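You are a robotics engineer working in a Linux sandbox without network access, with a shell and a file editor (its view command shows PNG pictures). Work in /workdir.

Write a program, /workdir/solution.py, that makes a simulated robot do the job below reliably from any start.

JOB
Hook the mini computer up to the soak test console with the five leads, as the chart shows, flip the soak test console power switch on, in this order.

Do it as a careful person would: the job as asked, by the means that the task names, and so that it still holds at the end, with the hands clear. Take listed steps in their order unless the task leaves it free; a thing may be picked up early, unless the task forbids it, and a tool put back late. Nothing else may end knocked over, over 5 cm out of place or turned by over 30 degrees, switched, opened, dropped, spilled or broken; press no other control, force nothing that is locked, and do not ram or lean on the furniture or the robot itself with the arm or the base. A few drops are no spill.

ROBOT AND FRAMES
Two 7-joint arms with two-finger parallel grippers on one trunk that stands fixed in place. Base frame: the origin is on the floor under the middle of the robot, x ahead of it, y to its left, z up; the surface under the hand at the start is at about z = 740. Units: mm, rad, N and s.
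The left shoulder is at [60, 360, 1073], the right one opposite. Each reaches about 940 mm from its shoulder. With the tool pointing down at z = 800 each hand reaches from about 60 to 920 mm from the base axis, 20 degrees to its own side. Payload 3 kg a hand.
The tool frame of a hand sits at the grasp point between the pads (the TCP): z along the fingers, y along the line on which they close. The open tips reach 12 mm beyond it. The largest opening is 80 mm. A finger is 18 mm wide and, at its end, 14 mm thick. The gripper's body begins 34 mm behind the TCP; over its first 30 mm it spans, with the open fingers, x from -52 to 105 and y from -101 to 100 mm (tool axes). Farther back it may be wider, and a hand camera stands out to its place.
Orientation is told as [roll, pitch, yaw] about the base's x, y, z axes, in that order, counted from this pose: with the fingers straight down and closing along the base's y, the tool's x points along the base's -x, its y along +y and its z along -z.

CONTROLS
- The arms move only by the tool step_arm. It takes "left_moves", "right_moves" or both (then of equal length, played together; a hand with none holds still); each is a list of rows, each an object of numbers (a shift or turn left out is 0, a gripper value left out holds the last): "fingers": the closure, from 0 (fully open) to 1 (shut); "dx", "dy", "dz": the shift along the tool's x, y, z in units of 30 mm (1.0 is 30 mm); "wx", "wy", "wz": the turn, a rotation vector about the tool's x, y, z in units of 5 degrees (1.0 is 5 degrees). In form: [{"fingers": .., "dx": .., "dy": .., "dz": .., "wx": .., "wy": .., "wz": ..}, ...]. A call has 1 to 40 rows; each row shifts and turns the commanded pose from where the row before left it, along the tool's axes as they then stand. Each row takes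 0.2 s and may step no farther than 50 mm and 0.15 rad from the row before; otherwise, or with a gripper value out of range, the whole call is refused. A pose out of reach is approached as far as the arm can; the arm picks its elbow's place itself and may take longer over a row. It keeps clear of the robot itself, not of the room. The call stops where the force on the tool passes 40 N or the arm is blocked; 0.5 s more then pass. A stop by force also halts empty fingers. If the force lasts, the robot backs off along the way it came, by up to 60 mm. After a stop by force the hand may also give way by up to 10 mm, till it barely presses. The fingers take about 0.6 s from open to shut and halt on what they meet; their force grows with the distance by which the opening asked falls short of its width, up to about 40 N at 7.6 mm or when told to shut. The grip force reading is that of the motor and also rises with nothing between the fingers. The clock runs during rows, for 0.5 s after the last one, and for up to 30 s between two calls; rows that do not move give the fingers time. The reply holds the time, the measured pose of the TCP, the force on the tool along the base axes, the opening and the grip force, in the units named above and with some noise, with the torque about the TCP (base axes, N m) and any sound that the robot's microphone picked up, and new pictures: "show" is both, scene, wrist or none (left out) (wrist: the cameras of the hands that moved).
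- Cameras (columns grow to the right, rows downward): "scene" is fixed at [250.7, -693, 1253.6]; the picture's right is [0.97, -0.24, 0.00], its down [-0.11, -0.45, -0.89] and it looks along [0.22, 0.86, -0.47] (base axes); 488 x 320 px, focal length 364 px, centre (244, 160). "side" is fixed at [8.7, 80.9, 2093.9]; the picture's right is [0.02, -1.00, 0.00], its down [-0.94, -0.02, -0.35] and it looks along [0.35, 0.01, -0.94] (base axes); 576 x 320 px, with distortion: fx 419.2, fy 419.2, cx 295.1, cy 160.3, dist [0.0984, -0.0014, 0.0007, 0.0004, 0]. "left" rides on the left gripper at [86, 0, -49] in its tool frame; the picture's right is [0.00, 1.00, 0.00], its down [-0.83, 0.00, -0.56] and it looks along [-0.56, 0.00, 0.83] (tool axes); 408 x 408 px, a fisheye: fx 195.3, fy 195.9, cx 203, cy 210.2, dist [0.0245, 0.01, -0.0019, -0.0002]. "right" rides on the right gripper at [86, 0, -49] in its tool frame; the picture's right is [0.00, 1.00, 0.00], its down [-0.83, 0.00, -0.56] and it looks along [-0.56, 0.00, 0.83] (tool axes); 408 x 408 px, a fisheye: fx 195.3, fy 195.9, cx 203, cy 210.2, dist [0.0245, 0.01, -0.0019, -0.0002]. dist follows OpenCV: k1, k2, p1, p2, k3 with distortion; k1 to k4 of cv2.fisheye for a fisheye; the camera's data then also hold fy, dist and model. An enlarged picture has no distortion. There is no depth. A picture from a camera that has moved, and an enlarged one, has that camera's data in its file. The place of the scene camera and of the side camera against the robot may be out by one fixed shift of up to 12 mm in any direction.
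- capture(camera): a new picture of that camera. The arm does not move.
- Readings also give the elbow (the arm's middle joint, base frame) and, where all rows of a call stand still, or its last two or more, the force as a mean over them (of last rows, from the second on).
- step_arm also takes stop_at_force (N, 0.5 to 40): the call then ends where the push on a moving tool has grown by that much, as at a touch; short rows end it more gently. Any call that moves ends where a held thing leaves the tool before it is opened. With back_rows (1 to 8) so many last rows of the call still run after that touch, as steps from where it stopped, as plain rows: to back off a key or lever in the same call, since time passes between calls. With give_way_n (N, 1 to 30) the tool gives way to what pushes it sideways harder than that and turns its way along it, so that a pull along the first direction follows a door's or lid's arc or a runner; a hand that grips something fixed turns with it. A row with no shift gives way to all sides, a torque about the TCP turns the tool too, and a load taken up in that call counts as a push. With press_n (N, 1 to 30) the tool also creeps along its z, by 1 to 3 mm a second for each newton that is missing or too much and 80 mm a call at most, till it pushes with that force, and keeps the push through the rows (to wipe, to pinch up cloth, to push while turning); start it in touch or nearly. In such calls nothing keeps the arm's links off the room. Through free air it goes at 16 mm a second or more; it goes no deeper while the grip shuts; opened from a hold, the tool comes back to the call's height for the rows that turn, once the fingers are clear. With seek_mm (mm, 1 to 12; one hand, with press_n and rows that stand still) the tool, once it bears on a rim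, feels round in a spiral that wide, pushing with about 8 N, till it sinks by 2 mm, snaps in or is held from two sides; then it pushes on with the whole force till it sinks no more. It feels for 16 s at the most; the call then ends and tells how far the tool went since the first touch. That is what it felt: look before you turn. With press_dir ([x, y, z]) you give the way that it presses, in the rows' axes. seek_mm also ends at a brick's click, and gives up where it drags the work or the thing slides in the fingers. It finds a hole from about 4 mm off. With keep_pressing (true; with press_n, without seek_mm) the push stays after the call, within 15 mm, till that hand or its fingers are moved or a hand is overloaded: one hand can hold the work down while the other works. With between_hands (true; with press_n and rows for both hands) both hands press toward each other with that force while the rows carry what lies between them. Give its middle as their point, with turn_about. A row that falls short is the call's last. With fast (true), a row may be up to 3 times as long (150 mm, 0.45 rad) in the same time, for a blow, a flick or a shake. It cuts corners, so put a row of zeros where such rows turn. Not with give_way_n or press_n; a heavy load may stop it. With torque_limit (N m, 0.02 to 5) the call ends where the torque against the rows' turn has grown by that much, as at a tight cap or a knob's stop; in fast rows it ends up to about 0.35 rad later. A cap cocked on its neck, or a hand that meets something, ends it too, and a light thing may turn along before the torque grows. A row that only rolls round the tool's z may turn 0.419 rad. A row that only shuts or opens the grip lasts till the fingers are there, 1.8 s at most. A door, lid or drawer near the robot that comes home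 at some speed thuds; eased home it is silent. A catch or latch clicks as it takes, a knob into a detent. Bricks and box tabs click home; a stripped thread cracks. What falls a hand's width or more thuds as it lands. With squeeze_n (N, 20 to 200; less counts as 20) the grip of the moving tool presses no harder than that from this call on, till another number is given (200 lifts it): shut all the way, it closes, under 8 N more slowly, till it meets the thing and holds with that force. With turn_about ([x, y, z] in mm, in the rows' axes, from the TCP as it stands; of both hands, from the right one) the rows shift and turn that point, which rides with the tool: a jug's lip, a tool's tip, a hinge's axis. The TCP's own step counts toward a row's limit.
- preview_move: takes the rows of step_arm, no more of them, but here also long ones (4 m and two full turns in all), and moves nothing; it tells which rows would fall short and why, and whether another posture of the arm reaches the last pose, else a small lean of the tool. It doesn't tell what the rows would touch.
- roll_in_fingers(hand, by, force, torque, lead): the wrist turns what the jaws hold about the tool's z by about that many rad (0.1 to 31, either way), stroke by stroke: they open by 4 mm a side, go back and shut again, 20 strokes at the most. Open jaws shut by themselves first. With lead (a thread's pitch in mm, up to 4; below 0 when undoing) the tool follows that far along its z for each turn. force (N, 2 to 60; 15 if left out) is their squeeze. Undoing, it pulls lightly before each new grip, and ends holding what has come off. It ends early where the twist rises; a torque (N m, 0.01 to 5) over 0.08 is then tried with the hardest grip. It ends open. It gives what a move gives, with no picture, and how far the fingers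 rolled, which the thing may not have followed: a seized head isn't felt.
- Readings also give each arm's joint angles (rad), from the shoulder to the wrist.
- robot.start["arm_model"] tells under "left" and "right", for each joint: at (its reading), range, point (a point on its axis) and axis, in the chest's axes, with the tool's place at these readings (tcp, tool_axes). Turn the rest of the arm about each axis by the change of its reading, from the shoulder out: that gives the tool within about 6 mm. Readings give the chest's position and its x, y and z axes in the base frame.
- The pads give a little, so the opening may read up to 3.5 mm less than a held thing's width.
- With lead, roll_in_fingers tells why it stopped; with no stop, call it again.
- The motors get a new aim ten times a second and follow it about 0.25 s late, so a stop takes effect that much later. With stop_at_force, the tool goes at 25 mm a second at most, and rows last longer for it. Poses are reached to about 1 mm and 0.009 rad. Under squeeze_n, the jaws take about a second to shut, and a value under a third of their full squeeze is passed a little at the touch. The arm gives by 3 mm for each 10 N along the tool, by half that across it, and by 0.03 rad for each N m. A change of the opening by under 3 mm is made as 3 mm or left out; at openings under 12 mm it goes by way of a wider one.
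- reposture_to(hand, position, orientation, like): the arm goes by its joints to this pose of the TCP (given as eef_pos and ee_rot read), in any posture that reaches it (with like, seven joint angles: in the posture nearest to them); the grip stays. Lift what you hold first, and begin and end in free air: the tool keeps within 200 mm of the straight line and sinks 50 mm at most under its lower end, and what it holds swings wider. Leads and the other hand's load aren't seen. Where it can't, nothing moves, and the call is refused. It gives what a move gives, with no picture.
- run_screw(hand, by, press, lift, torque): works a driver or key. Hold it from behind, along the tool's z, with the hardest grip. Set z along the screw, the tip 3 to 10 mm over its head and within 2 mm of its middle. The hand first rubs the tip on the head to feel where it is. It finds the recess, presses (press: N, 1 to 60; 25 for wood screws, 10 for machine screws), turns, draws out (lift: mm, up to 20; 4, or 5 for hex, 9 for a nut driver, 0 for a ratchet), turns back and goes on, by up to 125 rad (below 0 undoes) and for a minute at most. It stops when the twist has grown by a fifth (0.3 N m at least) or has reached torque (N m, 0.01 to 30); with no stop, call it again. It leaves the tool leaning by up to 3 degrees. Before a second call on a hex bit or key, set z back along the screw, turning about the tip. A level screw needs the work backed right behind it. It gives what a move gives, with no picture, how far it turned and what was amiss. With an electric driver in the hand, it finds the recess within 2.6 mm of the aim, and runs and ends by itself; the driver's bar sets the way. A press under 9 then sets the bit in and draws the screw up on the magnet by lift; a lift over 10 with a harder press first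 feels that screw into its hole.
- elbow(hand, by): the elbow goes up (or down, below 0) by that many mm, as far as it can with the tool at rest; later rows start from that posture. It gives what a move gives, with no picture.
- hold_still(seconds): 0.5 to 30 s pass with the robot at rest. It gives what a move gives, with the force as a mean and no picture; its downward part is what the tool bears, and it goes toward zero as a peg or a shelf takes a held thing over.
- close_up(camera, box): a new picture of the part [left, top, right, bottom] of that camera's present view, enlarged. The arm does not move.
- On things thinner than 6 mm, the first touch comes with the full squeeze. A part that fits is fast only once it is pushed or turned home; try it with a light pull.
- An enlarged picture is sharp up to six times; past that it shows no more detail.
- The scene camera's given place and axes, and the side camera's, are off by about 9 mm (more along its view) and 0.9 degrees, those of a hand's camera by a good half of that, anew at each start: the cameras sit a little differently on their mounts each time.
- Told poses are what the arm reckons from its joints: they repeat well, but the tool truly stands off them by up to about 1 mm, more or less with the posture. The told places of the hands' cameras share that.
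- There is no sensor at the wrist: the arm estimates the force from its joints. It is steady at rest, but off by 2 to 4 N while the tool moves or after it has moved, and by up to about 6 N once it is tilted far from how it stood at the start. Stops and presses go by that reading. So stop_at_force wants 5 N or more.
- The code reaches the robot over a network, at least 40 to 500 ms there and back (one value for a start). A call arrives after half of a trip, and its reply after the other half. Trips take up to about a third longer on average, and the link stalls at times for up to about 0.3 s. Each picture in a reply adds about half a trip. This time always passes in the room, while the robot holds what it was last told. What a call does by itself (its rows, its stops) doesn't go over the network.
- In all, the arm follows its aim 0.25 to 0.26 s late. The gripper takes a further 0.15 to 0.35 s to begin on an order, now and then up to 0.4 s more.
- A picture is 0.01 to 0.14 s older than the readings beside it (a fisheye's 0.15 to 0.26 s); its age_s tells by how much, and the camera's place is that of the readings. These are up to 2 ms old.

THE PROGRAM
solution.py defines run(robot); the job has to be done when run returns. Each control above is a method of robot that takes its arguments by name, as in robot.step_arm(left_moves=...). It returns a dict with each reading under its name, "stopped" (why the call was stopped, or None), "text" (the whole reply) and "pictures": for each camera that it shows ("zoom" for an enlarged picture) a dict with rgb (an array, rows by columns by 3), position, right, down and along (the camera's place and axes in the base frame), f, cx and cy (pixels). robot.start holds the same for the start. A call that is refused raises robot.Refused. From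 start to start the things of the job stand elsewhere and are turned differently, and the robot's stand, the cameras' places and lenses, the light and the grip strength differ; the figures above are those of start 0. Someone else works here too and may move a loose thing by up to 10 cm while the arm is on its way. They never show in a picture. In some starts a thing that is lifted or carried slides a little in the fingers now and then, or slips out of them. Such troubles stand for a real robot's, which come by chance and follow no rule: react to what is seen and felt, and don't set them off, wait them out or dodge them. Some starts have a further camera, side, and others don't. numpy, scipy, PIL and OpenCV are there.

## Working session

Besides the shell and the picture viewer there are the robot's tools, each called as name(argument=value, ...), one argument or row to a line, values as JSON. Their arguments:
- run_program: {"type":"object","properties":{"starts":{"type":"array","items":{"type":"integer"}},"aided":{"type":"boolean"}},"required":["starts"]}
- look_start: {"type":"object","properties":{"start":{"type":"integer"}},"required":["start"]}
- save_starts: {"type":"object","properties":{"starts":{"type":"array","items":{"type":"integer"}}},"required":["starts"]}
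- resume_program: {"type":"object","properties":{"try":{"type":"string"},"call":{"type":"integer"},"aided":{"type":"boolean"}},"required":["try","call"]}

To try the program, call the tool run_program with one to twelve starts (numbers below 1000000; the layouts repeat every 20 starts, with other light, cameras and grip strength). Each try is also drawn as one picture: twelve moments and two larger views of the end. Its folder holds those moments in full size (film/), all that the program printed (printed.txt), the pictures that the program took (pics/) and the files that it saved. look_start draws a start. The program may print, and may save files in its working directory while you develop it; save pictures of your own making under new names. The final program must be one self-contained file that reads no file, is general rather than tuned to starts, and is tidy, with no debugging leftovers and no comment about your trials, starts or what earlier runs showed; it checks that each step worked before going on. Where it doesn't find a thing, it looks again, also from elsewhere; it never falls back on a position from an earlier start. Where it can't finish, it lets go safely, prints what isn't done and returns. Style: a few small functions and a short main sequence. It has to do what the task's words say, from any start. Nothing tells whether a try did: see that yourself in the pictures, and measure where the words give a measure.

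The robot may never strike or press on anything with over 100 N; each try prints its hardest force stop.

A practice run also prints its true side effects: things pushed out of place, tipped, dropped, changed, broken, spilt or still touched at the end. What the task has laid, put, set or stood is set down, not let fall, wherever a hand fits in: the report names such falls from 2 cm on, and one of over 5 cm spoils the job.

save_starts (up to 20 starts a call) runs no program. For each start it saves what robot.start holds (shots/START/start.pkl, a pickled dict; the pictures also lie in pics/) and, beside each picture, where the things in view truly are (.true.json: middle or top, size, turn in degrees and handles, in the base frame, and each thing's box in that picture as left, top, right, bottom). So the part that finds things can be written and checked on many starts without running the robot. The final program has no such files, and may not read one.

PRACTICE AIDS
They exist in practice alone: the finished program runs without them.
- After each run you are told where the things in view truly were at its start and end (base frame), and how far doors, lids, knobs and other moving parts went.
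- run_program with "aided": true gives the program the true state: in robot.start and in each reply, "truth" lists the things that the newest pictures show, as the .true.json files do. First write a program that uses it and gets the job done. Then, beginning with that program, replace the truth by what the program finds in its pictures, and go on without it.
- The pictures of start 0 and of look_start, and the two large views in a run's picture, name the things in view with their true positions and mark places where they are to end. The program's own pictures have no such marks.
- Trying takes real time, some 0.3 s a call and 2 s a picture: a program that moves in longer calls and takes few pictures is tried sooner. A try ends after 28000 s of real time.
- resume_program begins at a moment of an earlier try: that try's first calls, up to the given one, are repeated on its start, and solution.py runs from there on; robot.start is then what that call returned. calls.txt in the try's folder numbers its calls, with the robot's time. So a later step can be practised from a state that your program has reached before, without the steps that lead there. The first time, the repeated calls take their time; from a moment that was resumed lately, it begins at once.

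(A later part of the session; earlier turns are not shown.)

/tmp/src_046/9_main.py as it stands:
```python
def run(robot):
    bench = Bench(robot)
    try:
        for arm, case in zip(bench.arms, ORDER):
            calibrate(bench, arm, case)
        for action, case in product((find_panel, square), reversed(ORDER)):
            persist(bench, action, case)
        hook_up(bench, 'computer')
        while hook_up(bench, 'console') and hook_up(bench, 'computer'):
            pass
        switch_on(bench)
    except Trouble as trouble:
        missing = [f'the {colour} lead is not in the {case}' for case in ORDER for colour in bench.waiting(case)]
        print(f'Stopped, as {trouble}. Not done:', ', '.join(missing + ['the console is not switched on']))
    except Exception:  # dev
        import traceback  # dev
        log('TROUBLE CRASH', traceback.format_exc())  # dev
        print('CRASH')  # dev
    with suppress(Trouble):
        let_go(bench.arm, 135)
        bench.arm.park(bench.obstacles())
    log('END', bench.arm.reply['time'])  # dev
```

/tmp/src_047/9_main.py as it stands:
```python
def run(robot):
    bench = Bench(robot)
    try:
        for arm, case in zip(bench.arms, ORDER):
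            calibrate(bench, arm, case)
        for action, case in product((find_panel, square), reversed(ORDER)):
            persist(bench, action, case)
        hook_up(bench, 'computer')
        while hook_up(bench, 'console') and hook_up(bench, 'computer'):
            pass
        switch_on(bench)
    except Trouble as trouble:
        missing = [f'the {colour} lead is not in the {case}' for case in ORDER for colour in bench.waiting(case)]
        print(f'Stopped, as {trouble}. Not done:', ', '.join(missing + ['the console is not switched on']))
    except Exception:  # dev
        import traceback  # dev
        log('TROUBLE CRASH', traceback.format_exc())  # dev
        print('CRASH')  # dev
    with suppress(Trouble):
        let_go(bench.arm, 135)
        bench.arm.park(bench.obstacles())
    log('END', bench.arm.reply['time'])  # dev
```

```bash
cd /workdir; wc -l src/*.py solution.py; cat src/1_head.py src/2_arm.py
```

```text
   168 src/1_head.py
   249 src/2_arm.py
   172 src/3_see.py
    93 src/4_leads.py
   184 src/5_bench.py
   207 src/6_plan.py
   314 src/7_steps.py
    23 src/9_main.py
  1410 solution.py
  2820 total
"""Hook the mini computer up to the soak test console with five leads and switch the console on.

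One hand works at a time. It looks the leads over, does one step and looks again: it rakes out a plug that
lies too close to a case, moves one that is in the way, or plugs in the next one.

Lengths are in mm, in the base frame. A pose of a thing is (x, y, z, heading); that of a plug is the middle of
its body's front. A stance of a hand is (x, y, z, heading, tilt): the hand's camera looks along the heading,
and a positive tilt leans the hand back toward that camera.
"""
import pickle, sys  # dev
from collections import Counter, namedtuple
from contextlib import suppress
from itertools import product

import cv2
import numpy as np
from scipy.spatial.transform import Rotation

TABLE = 740.0
SOCKET_HEIGHT = TABLE + 42
CAMERA = np.array([86.0, 0, -49])  # in the tool frame

Plug = namedtuple('Plug', 'width height body tip round')
Socket = namedtuple('Socket', 'along width height round')
Grip = namedtuple('Grip', 'back height tilt skew')  # behind the body's front; of the fingertips over its underside

FIRM = Grip(20.5, 1.5, 0.21, 0)  # the tilt keeps the back of the hand off the case while the plug goes in
LIGHT = Grip(17, 4.0, 0, 0)      # the fingertips pass over other cables
NARROW = 4                       # the opening with which the fingertips push things
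GENTLE, FULL = 20, 200           # limits to the fingers' squeeze
PATIENCE = 60                    # so many setbacks are put up with

PLUGS = {
    'black': Plug(21, 11, 32, 9, False),
    'yellow': Plug(15, 13, 28, 13, False),
    'red': Plug(12, 12, 31, 9, True),
    'green': Plug(11, 11, 28, 14, True),
    'blue': Plug(17, 10, 30, 9, False),
}
SLEEVE = np.array([[-14, -3.5, -3.5], [0, 3.5, 3.5]])  # lowest and highest corner, from the back of a plug's body
# Red, green and blue of the leads, as shares of the table's.
HUES = {'yellow': (1.09, 0.93, 0.31), 'red': (0.87, 0.32, 0.31), 'green': (0.15, 0.6, 0.25), 'blue': (0.17, 0.28, 0.7)}
# The chart: each lead's socket on the computer and on the console.
CHART = {
    'red': {'computer': '19 V', 'console': '19 V'},
    'black': {'computer': 'VIDEO', 'console': 'VIDEO'},
    'blue': {'computer': 'USB B', 'console': 'KEYS'},
    'yellow': {'computer': 'NET', 'console': 'TEST'},
    'green': {'computer': 'SOUND', 'console': 'SOUND'},
}
# The way that the loose plugs point on each side, and the order in which no cable hangs before a free socket.
SIDE = {'computer': 1, 'console': -1}
ORDER = {'computer': ('green', 'yellow', 'blue', 'black', 'red'), 'console': ('black', 'red', 'yellow', 'blue', 'green')}
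GROUND = {'computer': (-196, 170), 'console': (-380, 0)}  # where they may be laid, to the left of the first socket
# Sockets by their distance to the right of the first one.
SOCKETS = {
    'computer': {
        '19 V': Socket(0, 6.9, 6.9, True), 'VIDEO': Socket(34, 15.5, 6, False),
        'USB A': Socket(70, 13.7, 6, False), 'USB B': Socket(104, 13.7, 6, False),
        'NET': Socket(137, 13.4, 9.5, False), 'MIC': Socket(167, 4.9, 4.9, True),
        'SOUND': Socket(196, 4.9, 4.9, True)},
    'console': {
        'VIDEO': Socket(0, 15.5, 6, False), '19 V': Socket(36, 6.9, 6.9, True),
        'OFFICE': Socket(70, 13.4, 9.5, False), 'TEST': Socket(104, 13.4, 9.5, False),
        'KEYS': Socket(139, 13.7, 6, False), 'SOUND': Socket(173, 4.9, 4.9, True)},
}
# Lowest and highest corner of each case, from its first socket: inward, to the left, up.
CASES = {'computer': ([0, -220, -42], [160, 24, 32]), 'console': ([0, -265, -42], [150, 28, 51])}
SWITCH = np.array([33.0, -207, 63])  # top of the rocker, from the console's first socket


class Trouble(Exception):
    """A step did not work."""


class NoWay(Trouble):
    """A step cannot be done that way; nothing has been touched."""


def log(*words):  # dev
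    with open('log.txt', 'a') as f, np.printoptions(precision=2, suppress=True, linewidth=200):  # dev
        print(*[round(float(w), 2) if isinstance(w, float) else w for w in words], file=f)  # dev


# ---------------------------------------------------------------- geometry

def place(pose, points):
    """Base coordinates of points given in the frame of a pose, or of each of many poses."""
    pose = np.asarray(pose, float)[..., None, :]
    x, y, z = np.atleast_2d(points).T
    cos, sin = np.cos(pose[..., 3]), np.sin(pose[..., 3])
    out = pose[..., :3] + np.stack([cos * x - sin * y, sin * x + cos * y, z + 0 * cos], -1)
    return out if np.ndim(points) > 1 else out[..., 0, :]


def local(pose, points):
    """Coordinates of points in the frame of a pose."""
    return (np.asarray(points) - pose[:3]) @ Rotation.from_euler('z', pose[3]).as_matrix()


def shifted(pose, ahead=0.0, left=0.0, up=0.0):
    """A pose or stance moved along its own level axes."""
    return np.r_[place(pose, [ahead, left, up]), pose[3:]]


def tool_axes(stance):
    return Rotation.from_euler('yz', [-stance[4], stance[3]]).as_matrix() * [-1, 1, -1]


def route(stances, step=80.0, turn=0.5):
    """The stances after the first, with more between them so that no step is long."""
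    out = []
    for a, b in zip(stances, stances[1:]):
        count = max(np.linalg.norm((b - a)[:3]) / step, np.linalg.norm((b - a)[3:]) / turn, 1)
        out += list(np.linspace(a, b, int(np.ceil(count)) + 1)[1:])
    return out


def lattice(*axes):
    return np.stack(np.meshgrid(*axes, indexing='ij'), -1).reshape(-1, len(axes))


def brick(low, high):
    """Points some 10 mm apart on the edges of a cuboid."""
    points = lattice(*[np.linspace(a, b, int((b - a) / 10) + 2) for a, b in zip(low, high)])
    return points[((points == low) | (points == high)).sum(1) > 1]


HAND_BODY = np.vstack([brick([-21, -101, -60], [21, 101, -34]), brick([-31, -103, -100], [31, 103, -60]),
                       brick([-52, -18, -85], [-28, 18, -47]), brick([31, -6, -100], [72, 6, -72]),
                       brick([72, -16, -85], [102, 16, -43])])


def hand_points(stance, opening):
    """Points on the edges of a hand and its fingers."""
    finger = brick([-9, opening / 2, -34], [9, opening / 2 + 14, 12])
    return stance[:3] + np.vstack([HAND_BODY, finger, finger * [1, -1, 1]]) @ tool_axes(stance).T


def holding(colour, pose, grip):
    """Stance of a hand that holds a plug."""
    rise = grip.height - PLUGS[colour].height / 2 + 12 * np.cos(grip.tilt) + 9 * abs(np.sin(grip.tilt))
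    return np.r_[place(pose, [-grip.back, 0, rise]), pose[3] + grip.skew, grip.tilt]


def gape(colour, grip):
    """The opening with which the fingers come down round a plug."""
    return (PLUGS[colour].width + 18 * abs(np.sin(grip.skew))) / np.cos(grip.skew) + 7


def poking(point, heading, tilt):
    """Stance of a hand whose fingers have their lowest edge at a point."""
    stance = np.r_[point, heading, tilt]
    stance[:3] -= tool_axes(stance) @ [9 * np.sign(tilt), 0, 12]
    return stance


def clearance(points, obstacles):
    """Least distance of points (along the last axis but one) from cuboids (pose, low, high)."""
    least = np.inf
    for pose, low, high in obstacles:
        inside = local(pose, points)
        beyond = np.maximum(low - inside, inside - high)
        distance = np.linalg.norm(np.maximum(beyond, 0), axis=-1) + np.minimum(beyond.max(-1), 0)
        least = np.minimum(least, distance.min(-1))
    return least


# ---------------------------------------------------------------- moving an arm

class Arm:
    """One arm with its gripper and camera."""

    def __init__(self, robot, side):
        self.robot, self.side, self.reply = robot, side, robot.start
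        self.sign = 1 if side == 'left' else -1
        self.model = {k: np.array(v) for k, v in robot.start['arm_model'][side].items()}
        self.chest = np.array(robot.start['chest position'])
        self.lens = robot.start['pictures'][side]
        self.eye = np.zeros(6)  # how the camera truly sits off its told place: shift and turn, in its own axes
        self.stance = self.measured()
        self.sounds, self.settled = [], False
        self.held = None  # the width that the fingers have shut on
        self.other = None
        self.parking = np.array([370, 660 * self.sign, 1105, 0.77 * self.sign, 0])

    def read(self, name):
        return np.array(self.reply[f'{self.side}_{name}'])

    def call(self, control, **arguments):
        try:
            self.reply = control(**arguments)
        except self.robot.Refused as refusal:
            raise Trouble(f'the {self.side} arm refused a move: {refusal}') from refusal
        self.settled = False
        self.sounds += [line for line in self.reply['text'].splitlines() if line.startswith('heard')]
        log('   ', self.side[0], ('repo' if 'like' in arguments else 'hold' if 'seconds' in arguments else 'step'), self.reply['time'], self.read('eef_pos'), self.read('ee_rot'), 'F', self.read('contact_force'), 'w', self.read('grip_width'), 'q', self.read('joint angles'), (self.reply['stopped'] or '')[:110], [l for l in self.reply['text'].splitlines() if l.startswith('heard')] or '')  # dev
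        return self.reply['stopped']

    def step(self, rows, **options):
        return self.call(self.robot.step_arm, **{f'{self.side}_moves': rows}, **options)

    def forward(self, joints):
        """For each row of joint angles: the tool's place and axes, and the joints' points and axes."""
        turn, shift, points, axes = np.tile(np.eye(3), (len(joints), 1, 1)), self.chest, [], []
        for axis, point, angle in zip(self.model['axis'], self.model['point'], (joints - self.model['at']).T):
            points.append(turn @ point + shift)
            axes.append(turn @ axis)
            turn = turn @ Rotation.from_rotvec(angle[:, None] * axis).as_matrix()
            shift = points[-1] - turn @ point
        tool = turn @ self.model['tool_axes'].T
        return turn @ self.model['tcp'] + shift, tool, np.stack(points, 1), np.stack(axes, 1)

    def solve(self, joints, stance, rounds=12):
        """Postures near the given ones that reach a stance, and their slack (rad; below 0: not reached)."""
        low, high = self.model['range'].T
        for left in range(rounds, 0, -1):
            tcp, tool, points, axes = self.forward(joints)
            twist = Rotation.from_matrix(tool_axes(stance) @ tool.transpose(0, 2, 1)).as_rotvec()
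            error = np.c_[(stance[:3] - tcp) / 300, twist]
            columns = np.concatenate([np.cross(axes, tcp[:, None] - points) / 300, axes], 2)
            jacobian = columns.transpose(0, 2, 1)
            away = 0.5 * (left > 4) * (np.exp(4 * (low - joints)) - np.exp(4 * (joints - high)))
            rest = error[..., None] - jacobian @ away[..., None]
            change = away + (columns @ np.linalg.solve(jacobian @ columns + 1e-3 * np.eye(6), rest))[..., 0]
            joints = np.clip(joints + change / np.maximum(1, 2.5 * abs(change).max(1, keepdims=True)), low, high)
        return joints, np.where(abs(error).max(1) < 3e-3, self.slack(joints), -1)

    def slack(self, joints):
        """How far postures keep from the joints' limits, the elbow from the table and the arm from itself."""
        tcp, tool, points, axes = self.forward(joints)
        low, high = self.model['range'].T
        shoulder = points[:, :1] + np.linspace(-60, 60, 3)[:, None] * axes[:, 1:2]
        forearm = points[:, 5:6] - 85 * axes[:, 5:6] + self.sign * np.linspace(0, 120, 4)[:, None] * axes[:, 4:5]
        fold = np.linalg.norm(shoulder[:, :, None] - forearm[:, None], axis=-1).min((1, 2))
        flange = np.linalg.norm((tcp - 150 * tool[:, :, 2] - points[:, 0])[:, :2], axis=1)
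        across = np.linalg.norm((self.bones(tcp, tool, points) - points[:, :1] * [1, -1, 1])[..., :2], axis=2).min(1)
        return np.min([*(joints - low).T, *(high - joints).T, (points[:, 3, 2] - TABLE - 250) / 300,
                       (fold - 130) / 150, (flange - 198) / 100, (across - 200) / 200], axis=0)

    def follow(self, joints, stances):
        """The postures along some stances from each given one, and the least slack on the way."""
        path, least = [joints], np.inf
        for stance in stances:
            joints, slack = self.solve(joints, stance)
            least = np.minimum(least, np.where(abs(joints - path[-1]).max(1) < 1.0, slack, -1))
            path.append(joints)
        return np.stack(path[1:], 1), least

    def reposture(self, position, axes, joints):
        stopped = self.call(self.robot.reposture_to, hand=self.side, position=position.tolist(), like=joints.tolist(),
                            orientation=Rotation.from_matrix(axes * [-1, 1, -1]).as_euler('xyz').tolist())
        self.stance = self.measured()
        if stopped:
            raise Trouble(f'the {self.side} arm was stopped: {stopped}')

    def measured(self):
        _, pitch, heading = self.read('ee_rot')
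        return np.r_[self.read('eef_pos'), heading, -pitch]

    def travel(self, *stances):
        """Go through stances on straight lines, keeping the joints off their limits."""
        for stance in route([self.stance, *stances]):
            path, slack = self.follow(self.read('joint angles')[None], [stance])
            if slack[0] < -0.1:
                raise Trouble(f'the {self.side} arm cannot go this way from its posture')
            self.reposture(stance[:3], tool_axes(stance), path[0, 0])
            self.stance = stance

    def lead(self, *stances):
        """Take a held plug through stances in short steps; go back the same way if a cable catches."""
        passed = [self.stance]
        for stance in route([self.stance, *stances], 35, 0.3):
            self.travel(stance)
            if np.linalg.norm(self.read('contact_force')) > 10:
                self.travel(*passed[::-1])
                raise Trouble('a cable caught on the way')
            passed.append(stance)

    def postures(self, stance, *later):
        """Postures for a stance that also serve for later ones: roomy and near ones first, with their slack."""
        now = self.read('joint angles')
        seeds = np.random.default_rng(0).uniform(*self.model['range'].T, (90, 7))
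        seeds[:20] = now + 0.2 * (seeds[:20] - now)
        joints, slack = self.solve(seeds, stance, 40)
        if later:
            slack = np.minimum(slack, self.follow(joints, route([stance, *later]))[1])
        order = np.argsort(0.03 * np.linalg.norm(joints - now, axis=1) - np.minimum(slack, 0.3))
        order = order[slack[order] > 0.02]
        return joints[order], slack[order]

    @staticmethod
    def bones(tcp, tool, points):
        """For each posture, points along the arm from the shoulder to the hand."""
        knots = [points[:, 1], points[:, 3], points[:, 5], tcp - 220 * tool[:, :, 2], tcp - 60 * tool[:, :, 2]]
        return np.concatenate([np.linspace(a, b, 4, axis=1) for a, b in zip(knots, knots[1:])], 1)

    def room(self, joints, obstacles):
        """For each posture, how far the hand and the wrist keep from the obstacles and from the other arm."""
        tcp, tool, points, _ = self.forward(joints)
        hand = tcp[:, None] + np.vstack([HAND_BODY[::2], [[0, 54, 12], [0, -54, 12]]]) @ tool.transpose(0, 2, 1)
        other = self.bones(*self.other.forward(self.other.read('joint angles')[None])[:3])[0]
        apart = np.linalg.norm(self.bones(tcp, tool, points)[:, :, None] - other, axis=-1).min((1, 2))
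        return np.min([clearance(hand, obstacles), clearance(points[:, 3:], obstacles) - 100, apart - 170], axis=0)

    def ways(self, obstacles, goals, chance):
        """Clear ways by the joints to one of the goal postures, the direct ones first: the postures to pass."""
        now = self.read('joint angles')
        for attempt in range(200 * bool(len(goals))):
            goal, detour = goals[attempt % len(goals)], attempt >= len(goals)
            via = (now + goal) / 2 + detour * chance.normal(0, 0.2 + attempt / 400, 7)
            count = int(max(abs(via - now).max(), abs(goal - via).max()) / 0.7) + 1
            path = np.vstack([np.linspace(now, via, 6 * count, endpoint=False), np.linspace(via, goal, 6 * count + 1)])
            room, slack = self.room(path, obstacles), self.slack(path)
            ramp = np.arange(len(path)) - 3.0
            needed = np.minimum(np.minimum(room[0] + ramp, room[-1] + ramp[::-1]), 25)
            if (room > needed).all() and slack.min() > min(slack[0] - 0.01, 0):
                log('  way', 'attempt', attempt, 'dist', np.linalg.norm(goal - now), 'slack', slack[-1], 'room', room.min())  # dev
                return path[6::6] if count > 1 or detour else path[-1:]
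        raise Trouble(f'the {self.side} arm finds no clear way')

    def swing(self, obstacles, stance, goals):
        """Go to a stance by the joints, into one of the goal postures."""
        goals, chance = goals[:8], np.random.default_rng(0)
        log('  swing', self.side, stance, len(goals))  # dev
        for left in (3, 2, 1, 0):
            way = self.ways(obstacles, goals, chance)
            try:
                for tcp, tool, joints in zip(*self.forward(way[:-1])[:2], way) if len(way) > 1 else ():
                    self.reposture(tcp, tool, joints)
                self.reposture(stance[:3], tool_axes(stance), way[-1])
                self.stance = stance.copy()
                return
            except Trouble:
                log('  REFUSED', sys.exc_info()[1])  # dev
                if not left or self.reply.get('stopped'):
                    raise
                goals = np.roll(goals, -2, axis=0)

    def park(self, obstacles):
        """Go out of the way, with the elbow up."""
        if np.linalg.norm(self.stance - self.parking) > 5:
            upright = np.array([[self.parking[3], -0.36, 0, 2.36, 0, 1.14, 0]])
            self.swing(obstacles, self.parking, self.solve(upright, self.parking)[0])

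    def slide(self, stance, step=20.0, **options):
        """A short straight move in rows of the given length; tells why it stopped, if it did."""
        steps = [self.stance] + route([self.stance, stance], step, 0.1)
        rows = []
        for a, b in zip(steps, steps[1:]):
            shift = (b - a)[:3] @ tool_axes(a) / 30
            turn = Rotation.from_matrix(tool_axes(a).T @ tool_axes(b)).as_rotvec(degrees=True) / 5
            rows.append(dict(zip(('dx', 'dy', 'dz', 'wx', 'wy', 'wz'), np.r_[shift, turn].tolist())))
        stopped = self.step(rows, **options)
        way = stance - self.stance
        done = (self.read('eef_pos') - self.stance[:3]) @ way[:3] / max(way[:3] @ way[:3], 1e-6) if stopped else 1
        self.stance = self.stance + done * way
        return stopped

    def seek(self):
        """Feel round for a hole that lies level ahead, and press into it."""
        ahead = [np.cos(self.stance[3]), np.sin(self.stance[3]), 0] @ tool_axes(self.stance)
        self.step([{}] * 3, press_n=25, seek_mm=5, press_dir=ahead.tolist())
        log('  SEEK', local(self.stance[:4], self.read('eef_pos')), self.reply['text'][-200:].replace('\n', ' '))  # dev
        self.stance = self.measured()

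    def heard(self, sound):
        return any(sound in line for line in self.sounds)

    def open_wide(self):
        if self.read('grip_width') < 70:
            self.grip(80)

    def grip(self, opening):
        """Set the opening, and tell the width that the fingers came to."""
        limit = {'squeeze_n': FULL} if self.held is None else {}  # a hold does not get harder before it ends
        self.step([{'fingers': float(1 - opening / 80)}], **limit)
        self.held = None
        return float(self.read('grip_width'))

    def shut(self, squeeze):
        """Shut the fingers on something, and tell the width that they came to."""
        stopped = self.step([{'fingers': 1.0}], squeeze_n=squeeze)
        self.held = float(self.read('grip_width'))
        if stopped or self.read('contact_force')[2] > 12:
            raise Trouble('the fingers jammed as they shut')
        return self.held

    def look(self, points=None):
        """A picture from the hand's camera: whole, or enlarged to the part that shows the points."""
        if not self.settled:
            self.call(self.robot.hold_still, seconds=0.5)
        self.settled = True
        if points is None:
            reply = self.robot.capture(camera=self.side)
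            return keep(View(reply['pictures'][self.side], self.eye), self, reply)  # dev
            return View(reply['pictures'][self.side], self.eye)
        turn = tool_axes(self.stance) @ Rotation.from_euler('y', -0.594).as_matrix()
        whole = dict(self.lens, position=self.stance[:3] + tool_axes(self.stance) @ CAMERA,
                     right=turn[:, 1], down=-turn[:, 0], along=turn[:, 2])
        pixels = View(whole, self.eye).pixels(points)
        last = len(self.lens['rgb'])
        half = np.clip(np.ptp(pixels, axis=0).max() / 2, last / 12, last / 3.6)
        middle = np.clip((pixels.min(0) + pixels.max(0)) / 2, half, last - half)
        reply = self.robot.close_up(camera=self.side, box=[int(v) for v in np.r_[middle - half, middle + half]])
        return keep(View(reply['pictures']['zoom'], self.eye), self, reply)  # dev
        return View(reply['pictures']['zoom'], self.eye)


def keep(view, arm, reply, count=[0]):  # dev
    frame = sys._getframe(2)  # dev
    tag = {'calibrate': 'pads', 'find_panel': 'panel', 'look_closely': 'hover_{colour}', 'sight_socket': 'held_{colour}', 'rocker': 'switch'}.get(frame.f_code.co_name, frame.f_code.co_name).format(**frame.f_locals)  # dev
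    count[0] += 1  # dev
    view.truth = reply.get('truth')  # dev
    pickle.dump(dict(view.picture, eye=arm.eye, stance=arm.stance, truth=view.truth, width=arm.read('grip_width'), pos=arm.read('eef_pos'), rot=arm.read('ee_rot')), open(f'{count[0]:03d}_{arm.side}_{tag}.pkl', 'wb'))  # dev
    log('  pic', count[0], tag)  # dev
    return view  # dev
```

```bash
cd /workdir; cat src/7_steps.py src/9_main.py; cat dev/build.sh
```

```text
# ---------------------------------------------------------------- steps

def nudge(arm, start, *goals):
    """Push toward some stances with the springy outside of a half-open finger and come back; tell how far it got."""
    arm.travel(start)
    any(arm.slide(goal, step=1.3, stop_at_force=32) for goal in goals)
    reached = np.linalg.norm(arm.read('eef_pos') - start[:3])
    log('  SQUARE', reached, arm.read('contact_force'), arm.read('grip_width'), (arm.reply['stopped'] or '')[45:80])  # dev
    arm.slide(start)
    arm.grip(40)
    return reached


def square(bench, case):
    """Ease the ends of a case back in turn, till both stand against the rail behind it.

    Then the case neither gives way to the plugs nor stands in the way of a hand at the other one.
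    """
    pose, (low, high) = bench.cases[case], CASES[case]
    ends = [(high[1] - 45, 0.45), (low[1] + 45, -0.45)][::SIDE[case]]  # each swings about the other's rear corner
    for turn in np.pi / 2, -np.pi / 2:
        outer, inner = ([np.r_[place(pose, [way - 48, left + slant * way, high[2] - 6]), pose[3] + turn, 0]
                         for way in (0, 40, 65)] for left, slant in ends)
        with suppress(NoWay):
            arm, reached = bench.enlist(shifted(outer[0], up=50), *outer, *inner), np.zeros(2)
            arm.grip(40)
            lower(arm, outer[0], 4)
            for _ in range(4):
                before, reached = reached, np.array([nudge(arm, *outer), nudge(arm, *inner)])
                if (reached < before + 2.5).all():
                    break
            let_go(arm, 135)
            return find_panel(bench, case)


def look_closely(bench, colour):
    """Pose of a loose plug, from a close view by the hand above it."""
    rough = bench.loose[colour]
    bench.arm.open_wide()
    view = bench.arm.look(place(rough, lattice([-60, 25], [-40, 40], [0])))
    pose, score = Sight(view, bench.boxes()).plugs(colour, (rough, (-35, -18), (5, 18)), rough[3])[0]
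    log('  hover', colour, local(rough, pose[:3]), pose[3] - rough[3], score, 'truly', truly(view, colour, pose))  # dev
    pose[3] = rough[3] + (pose[3] - rough[3] + np.pi) % (2 * np.pi) - np.pi
    if score < 0.4 or abs(pose[3] - rough[3]) > 0.6:
        raise Trouble(f'the {colour} plug is not where it was seen')
    return pose


def lower(arm, stance, most):
    """Come down gently to a stance; something may stop the hand so far above it at most."""
    if arm.stance[2] - stance[2] < 20 or not arm.slide(shifted(stance, up=15), step=5, stop_at_force=10):
        arm.slide(stance, step=2.5, stop_at_force=6)
    if arm.read('eef_pos')[2] - stance[2] > most:
        raise Trouble('the hand came down on something')


def take(bench, colour, grip, later):
    """Take a loose plug, with an arm that can go on through later stances; tell the grip that it got."""
    width, stance = PLUGS[colour].width, holding(colour, bench.loose[colour], grip)
    if not bench.fits(colour, bench.loose[colour][None], grip)[0]:
        raise NoWay(f'there is no room for this grip on the {colour} plug')
    arm = bench.enlist(lookout(bench, stance), stance, *later)
    pose = look_closely(bench, colour)
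    arm.grip(gape(colour, grip))
    stance = holding(colour, pose, grip)
    bench.balked.append((colour, grip))
    lower(arm, stance, (5 if PLUGS[colour].round else 6) - grip.height)  # the fingertips must reach below its middle
    held = arm.shut(GENTLE)
    log('  held', colour, grip, arm.stance[2] - stance[2], held - width)  # dev
    least, most = (width - 4, width + 1.5 - 2 * PLUGS[colour].round) if grip is FIRM else (4, width + 1.5)
    if not least < held < most:
        raise Trouble(f'the fingers did not shut on the {colour} plug alone')
    bench.balked.clear()
    return grip._replace(height=grip.height + arm.read('eef_pos')[2] - stance[2], skew=0)


def still_held(arm, colour):
    if arm.read('grip_width') < arm.held - 3:
        raise Trouble(f'the {colour} plug slipped out of the fingers')


def let_go(arm, height=90):
    """Set down what the hand may hold, and rise to a height over the table."""
    if arm.stance[2] < TABLE + height - 5:
        if arm.held is not None and arm.read('grip_width') > 2:
            arm.slide(np.r_[arm.stance[:2], min(TABLE + 12, arm.stance[2]), arm.stance[3:]], step=2.5, stop_at_force=6)
        if arm.held is not None:
            arm.grip(arm.read('grip_width') + 9)
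        arm.slide(np.r_[arm.stance[:2], TABLE + height, arm.stance[3:]])


def move(bench, case, colour, attempt, most_covered=1):
    """Draw a plug to a better place."""
    options, places = bench.grips[colour][:40], spots(bench, case, colour, 12 * min(attempt - 1, 2))[:60]
    places = places[covered(bench, colour, places, FIRM.back) <= most_covered] if len(places) else places
    for spot, grip in product(places[::12], options[attempt % 2:] + options[:attempt % 2]):
        start, end = holding(colour, bench.loose[colour], grip), holding(colour, spot, grip._replace(skew=0))
        if not bench.fits(colour, spot[None], grip._replace(skew=0))[0]:
            continue
        way = carry(bench, case, colour, shifted(start, up=22), shifted(end, up=22))
        with suppress(NoWay):
            grip = take(bench, colour, grip, [*way, end])
            log('  to', local(bench.cases[case], spot[:3]), spot[3], grip)  # dev
            arm = bench.arm
            arm.lead(shifted(arm.stance, up=22), *way)
            still_held(arm, colour)
            arm.slide(shifted(holding(colour, spot, grip), up=1), step=2.5, stop_at_force=6)
            arm.grip(PLUGS[colour].width + 7)
            return let_go(arm)
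    raise NoWay(f'there is no place for the {colour} plug')


def stage(bench, case, colour, attempt):
    """Draw a plug to where the table is bare round it."""
    move(bench, case, colour, attempt, 0.015)


def rake(bench, case, colour, attempt):
    """Draw a plug away from the cases with the fingertips."""
    options = rakes(bench, case, colour)
    for stance, length, to_table in options[2 * attempt % max(len(options), 1):][:30]:
        out, high = -np.sign(length), TABLE + 125 - stance[2]
        above = np.r_[shifted(stance, 68 + 55 * out, 0, high)[:4], -0.3]
        with suppress(NoWay):
            arm = bench.enlist(above, shifted(stance, up=high), stance, shifted(stance, -length))
            log('  rake', local(bench.cases[case], stance[:3]), stance[3:], length, to_table, bench.room([stance], NARROW))  # dev
            stance[:2] += (look_closely(bench, colour) - bench.loose[colour])[:2]
            arm.grip(NARROW)
            arm.travel(shifted(stance, 9 * out, 0, high))
            if arm.slide(shifted(stance, 9 * out, 0, 17), step=4, stop_at_force=10):
                raise Trouble('the hand came down on something')
            if arm.slide(shifted(stance, up=15), step=1.2, stop_at_force=5):
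                arm.slide(shifted(arm.stance, out))
            lower(arm, np.r_[arm.stance[:2], stance[2] - 3 * to_table, stance[3:]], 3.5)
            arm.slide(shifted(arm.stance, up=0.6))
            arm.slide(shifted(arm.stance, -length), step=5, stop_at_force=15)
            arm.slide(shifted(arm.stance, -5 * out, 0, 14))
            return let_go(arm)
    raise NoWay(f'the fingers cannot get behind the {colour} plug')


def shove(bench, case, colour, attempt):
    """Push a plug back along its cable with the fingertips."""
    for start, end in shoves(bench, colour):
        with suppress(NoWay):
            arm = bench.enlist(lookout(bench, start), start, end)
            log('  shove', start, end)  # dev
            arm.grip(NARROW)
            lower(arm, start, 4)
            arm.slide(end + [0, 0, arm.stance[2] - start[2] + 0.5, 0, 0], step=4, stop_at_force=12)
            return let_go(arm)
    raise NoWay(f'the fingers cannot get before the {colour} plug')


def push(arm, force):
    """Push straight ahead, slowly, till the push is so hard; tell whether a plug has snapped in."""
    for length in 35, 25:
        if arm.slide(shifted(arm.stance, length), step=0.9, stop_at_force=force) or arm.heard('snap'):
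            break
    log('  pushed', force, local(arm.aim[:4], arm.read('eef_pos')), arm.read('contact_force'), arm.sounds)  # dev
    return arm.heard('snap')


def seat(bench, case, colour):
    """Push the held plug home and let it go, feeling for the hole if need be; tell whether it is out of the hand."""
    arm = bench.arm
    arm.sounds.clear()
    if not (push(arm, 22) or push(arm, 34)):
        still_held(arm, colour)
        arm.slide(shifted(arm.stance, -2))
        arm.seek()
    if arm.heard('snap') or push(arm, 34):
        bench.seated.add((colour, case))
    elif not arm.slide(shifted(arm.stance, -20), step=1, stop_at_force=10):  # a harder pull would drag the case
        return False
    arm.slide(shifted(arm.stance, 0.15 * min(arm.read('contact_force')[0], 0)))
    arm.grip(arm.read('grip_width') + 5)
    arm.slide(shifted(arm.stance, up=30), step=5)
    arm.travel(shifted(arm.stance, -15, 0, 35))
    return True


def sight_socket(bench, case, colour):
    """How far to the left of its supposed place a socket is seen from the hand that holds its plug before it."""
    arm = bench.arm
    still_held(arm, colour)
    view = arm.look(arm.stance[:3] + lattice([-65, 15], [-22, 22], [0, 12]) @ tool_axes(arm.stance).T)
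    seen, score = fit_panel(view, bench.cases[case], 10, [SOCKETS[case][CHART[colour][case]]])
    log('  socket', local(bench.cases[case], seen[:3]), score, 'in hand', truly(view, colour, shifted(arm.stance[:4], *-holding(colour, np.zeros(4), FIRM)[:3])))  # dev
    if score < 0.3:
        raise Trouble(f'the socket for the {colour} plug is not seen')
    return local(bench.cases[case], seen[:3])[1]


def plug_in(bench, case, colour, attempt):
    """Take a plug and push it into its socket; bring it back if it does not go in."""
    tip, socket = PLUGS[colour].tip, bench.socket(colour, case)
    home = holding(colour, socket, FIRM)
    if case == 'computer' and clearance(hand_points(home, 0), bench.boxes()) < 1:
        square(bench, 'console')
    way = approach(bench, case, holding(colour, bench.loose[colour], FIRM), shifted(home, -tip - 32))
    grip = take(bench, colour, FIRM, [*way, home, shifted(home, up=40)])
    droop = 0.09 * (bench.misses[colour] % 3)  # a plug that lay nose down points low in the fingers
    home = holding(colour, socket, grip._replace(height=grip.height - 26 * droop, tilt=grip.tilt + droop))
    arm = bench.arm
    arm.aim = home  # dev
    arm.slide(shifted(arm.stance, up=12), step=4)
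    arm.shut(FULL)  # clear of the table, where the fingers cannot jam
    log('  firm', colour, arm.held - PLUGS[colour].width)  # dev
    arm.lead(*way)
    arm.slide(shifted(home, -tip - 4, sight_socket(bench, case, colour)), step=5, stop_at_force=10)
    if not seat(bench, case, colour):
        bench.misses[colour] += 1
        arm.slide(way[-1], step=3)
        arm.lead(*way[-2::-1])
        raise Trouble(f'the {colour} plug did not go into the {case}')
    del bench.misses[colour]


def push_on(bench, case, colour, attempt):
    """Take a plug that sticks in its socket and push it home."""
    stance = holding(colour, shifted(bench.socket(colour, case), -4, (0, 2.5, -2.5)[attempt % 3]), FIRM)
    arm = bench.enlist(shifted(stance, -15, 0, 65), stance, shifted(stance, 25))
    arm.aim = stance  # dev
    arm.grip(PLUGS[colour].width + 4)
    arm.travel(shifted(stance, up=25))
    lower(arm, stance, 4)
    for squeeze in GENTLE, FULL:
        arm.shut(squeeze)
    if not seat(bench, case, colour):
        arm.slide(shifted(stance, -60), step=3)
        raise Trouble(f'the {colour} plug did not go home in the {case}')


def advance(bench, case, tried):
    """Look, and do the most urgent step that there is a way for; tell whether there was anything to do."""
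    survey(bench, case)
    if not bench.waiting(case):
        return False
    bench.grips = {colour: grips(bench, colour) for colour in bench.loose}
    for step, colour in choices(bench, case, tried):
        log('STEP', step.__name__, colour, case, tried[step, colour], bench.arm.reply['time'])  # dev
        tried[step, colour] += 1
        with suppress(NoWay):
            step(bench, case, colour, tried[step, colour] - 1)
            bench.balked.clear()
            return True
    bench.balked.clear()
    raise Trouble(f'no way is found to plug the {bench.waiting(case)[0]} lead into the {case}')


def persist(bench, action, *arguments):
    """Do something till it works, letting go and changing arms after each setback."""
    while True:
        try:
            result = action(bench, *arguments)
            bench.shunned = None
            return result
        except Trouble:
            log('TROUBLE', sys.exc_info()[1])  # dev
            bench.setbacks += 1
            if bench.setbacks > PATIENCE:
                raise
            let_go(bench.arm, 135)
            bench.shunned = bench.arm


def hook_up(bench, case):
    """Plug all five leads into a case; tell whether there was anything to do."""
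    tried = Counter()
    for _ in range(60):
        if not persist(bench, advance, case, tried):
            return bool(tried)
    raise Trouble(f'the leads would not all go into the {case}')


def rocker(bench):
    """Points that cover the red rocker as it is seen from a set place, in the console's frame."""
    pose = bench.cases['console']
    top = place(pose, SWITCH)
    arm = bench.enlist(poking(top + [0, 0, 60], pose[3], 0.25))
    arm.open_wide()
    view = arm.look(top + lattice([-35, 35], [-35, 35], [0]))
    rgb, points = plan_of(view, top[2], top[:2] - 35, top[:2] + 35, 3)
    red = local(pose, points[np.nan_to_num(redness(rgb)) > 0.5])
    log('SWITCH', len(red), len(red) and np.percentile(red, 99, axis=0), arm.sounds, [(t['now'], local(pose, t['pivot'])) for t in view.truth or [] if 'switch' in t['name']])  # dev
    if len(red) < 2000:
        raise Trouble('the rocker is not seen')
    return red


def press(bench, point, force):
    """Press down on a point of the console's top with the fingertips; tell whether something clicked."""
    stance = poking(place(bench.cases['console'], point), bench.cases['console'][3], -0.25)
    arm = bench.enlist(shifted(stance, up=60), shifted(stance, up=-14))
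    arm.grip(NARROW)
    arm.travel(shifted(stance, up=10))
    arm.sounds.clear()
    arm.slide(shifted(stance, up=-14), step=0.7, stop_at_force=force)
    arm.slide(shifted(stance, up=50))
    return arm.heard('click')


def switch_on(bench):
    """Press the rocker's raised far edge down, and see that its top has tipped away from the camera."""
    off = persist(bench, rocker)
    for force, beyond in (12, 8), (24, 4), (34, 11):
        edge = [np.percentile(off[:, 0], 99) + beyond, np.median(off[:, 1]), SWITCH[2]]
        clicked = persist(bench, press, edge, force)
        if len(persist(bench, rocker)) < (0.96 if clicked else 0.9) * len(off):
            return
    raise Trouble('the rocker did not go over')


def run(robot):
    bench = Bench(robot)
    try:
        for action, (arm, case) in product((find_case, calibrate), zip(bench.arms, ORDER)):
            action(bench, arm, case)
        for action, case in product((find_panel, square), reversed(ORDER)):
            persist(bench, action, case)
        hook_up(bench, 'computer')
        while hook_up(bench, 'console') and hook_up(bench, 'computer'):
            pass
        switch_on(bench)
    except Trouble as trouble:
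        missing = [f'the {colour} lead is not in the {case}' for case in ORDER for colour in bench.waiting(case)]
        print(f'Stopped, as {trouble}. Not done:', ', '.join(missing + ['the console is not switched on']))
    except Exception:  # dev
        import traceback  # dev
        log('TROUBLE CRASH', traceback.format_exc())  # dev
        print('CRASH')  # dev
    with suppress(Trouble):
        let_go(bench.arm, 135)
        if len(bench.cases) == len(CASES):
            bench.arm.park(bench.obstacles())
    log('END', bench.arm.reply['time'])  # dev
#!/bin/bash
# build.sh [main file]: dev build -> solution.py
cd /workdir; cat src/[1-8]_*.py ${1:-src/9_main.py} > solution.py; python -m pyflakes solution.py 2>/dev/null; python -c "import ast;ast.parse(open('/workdir/solution.py').read())"
```

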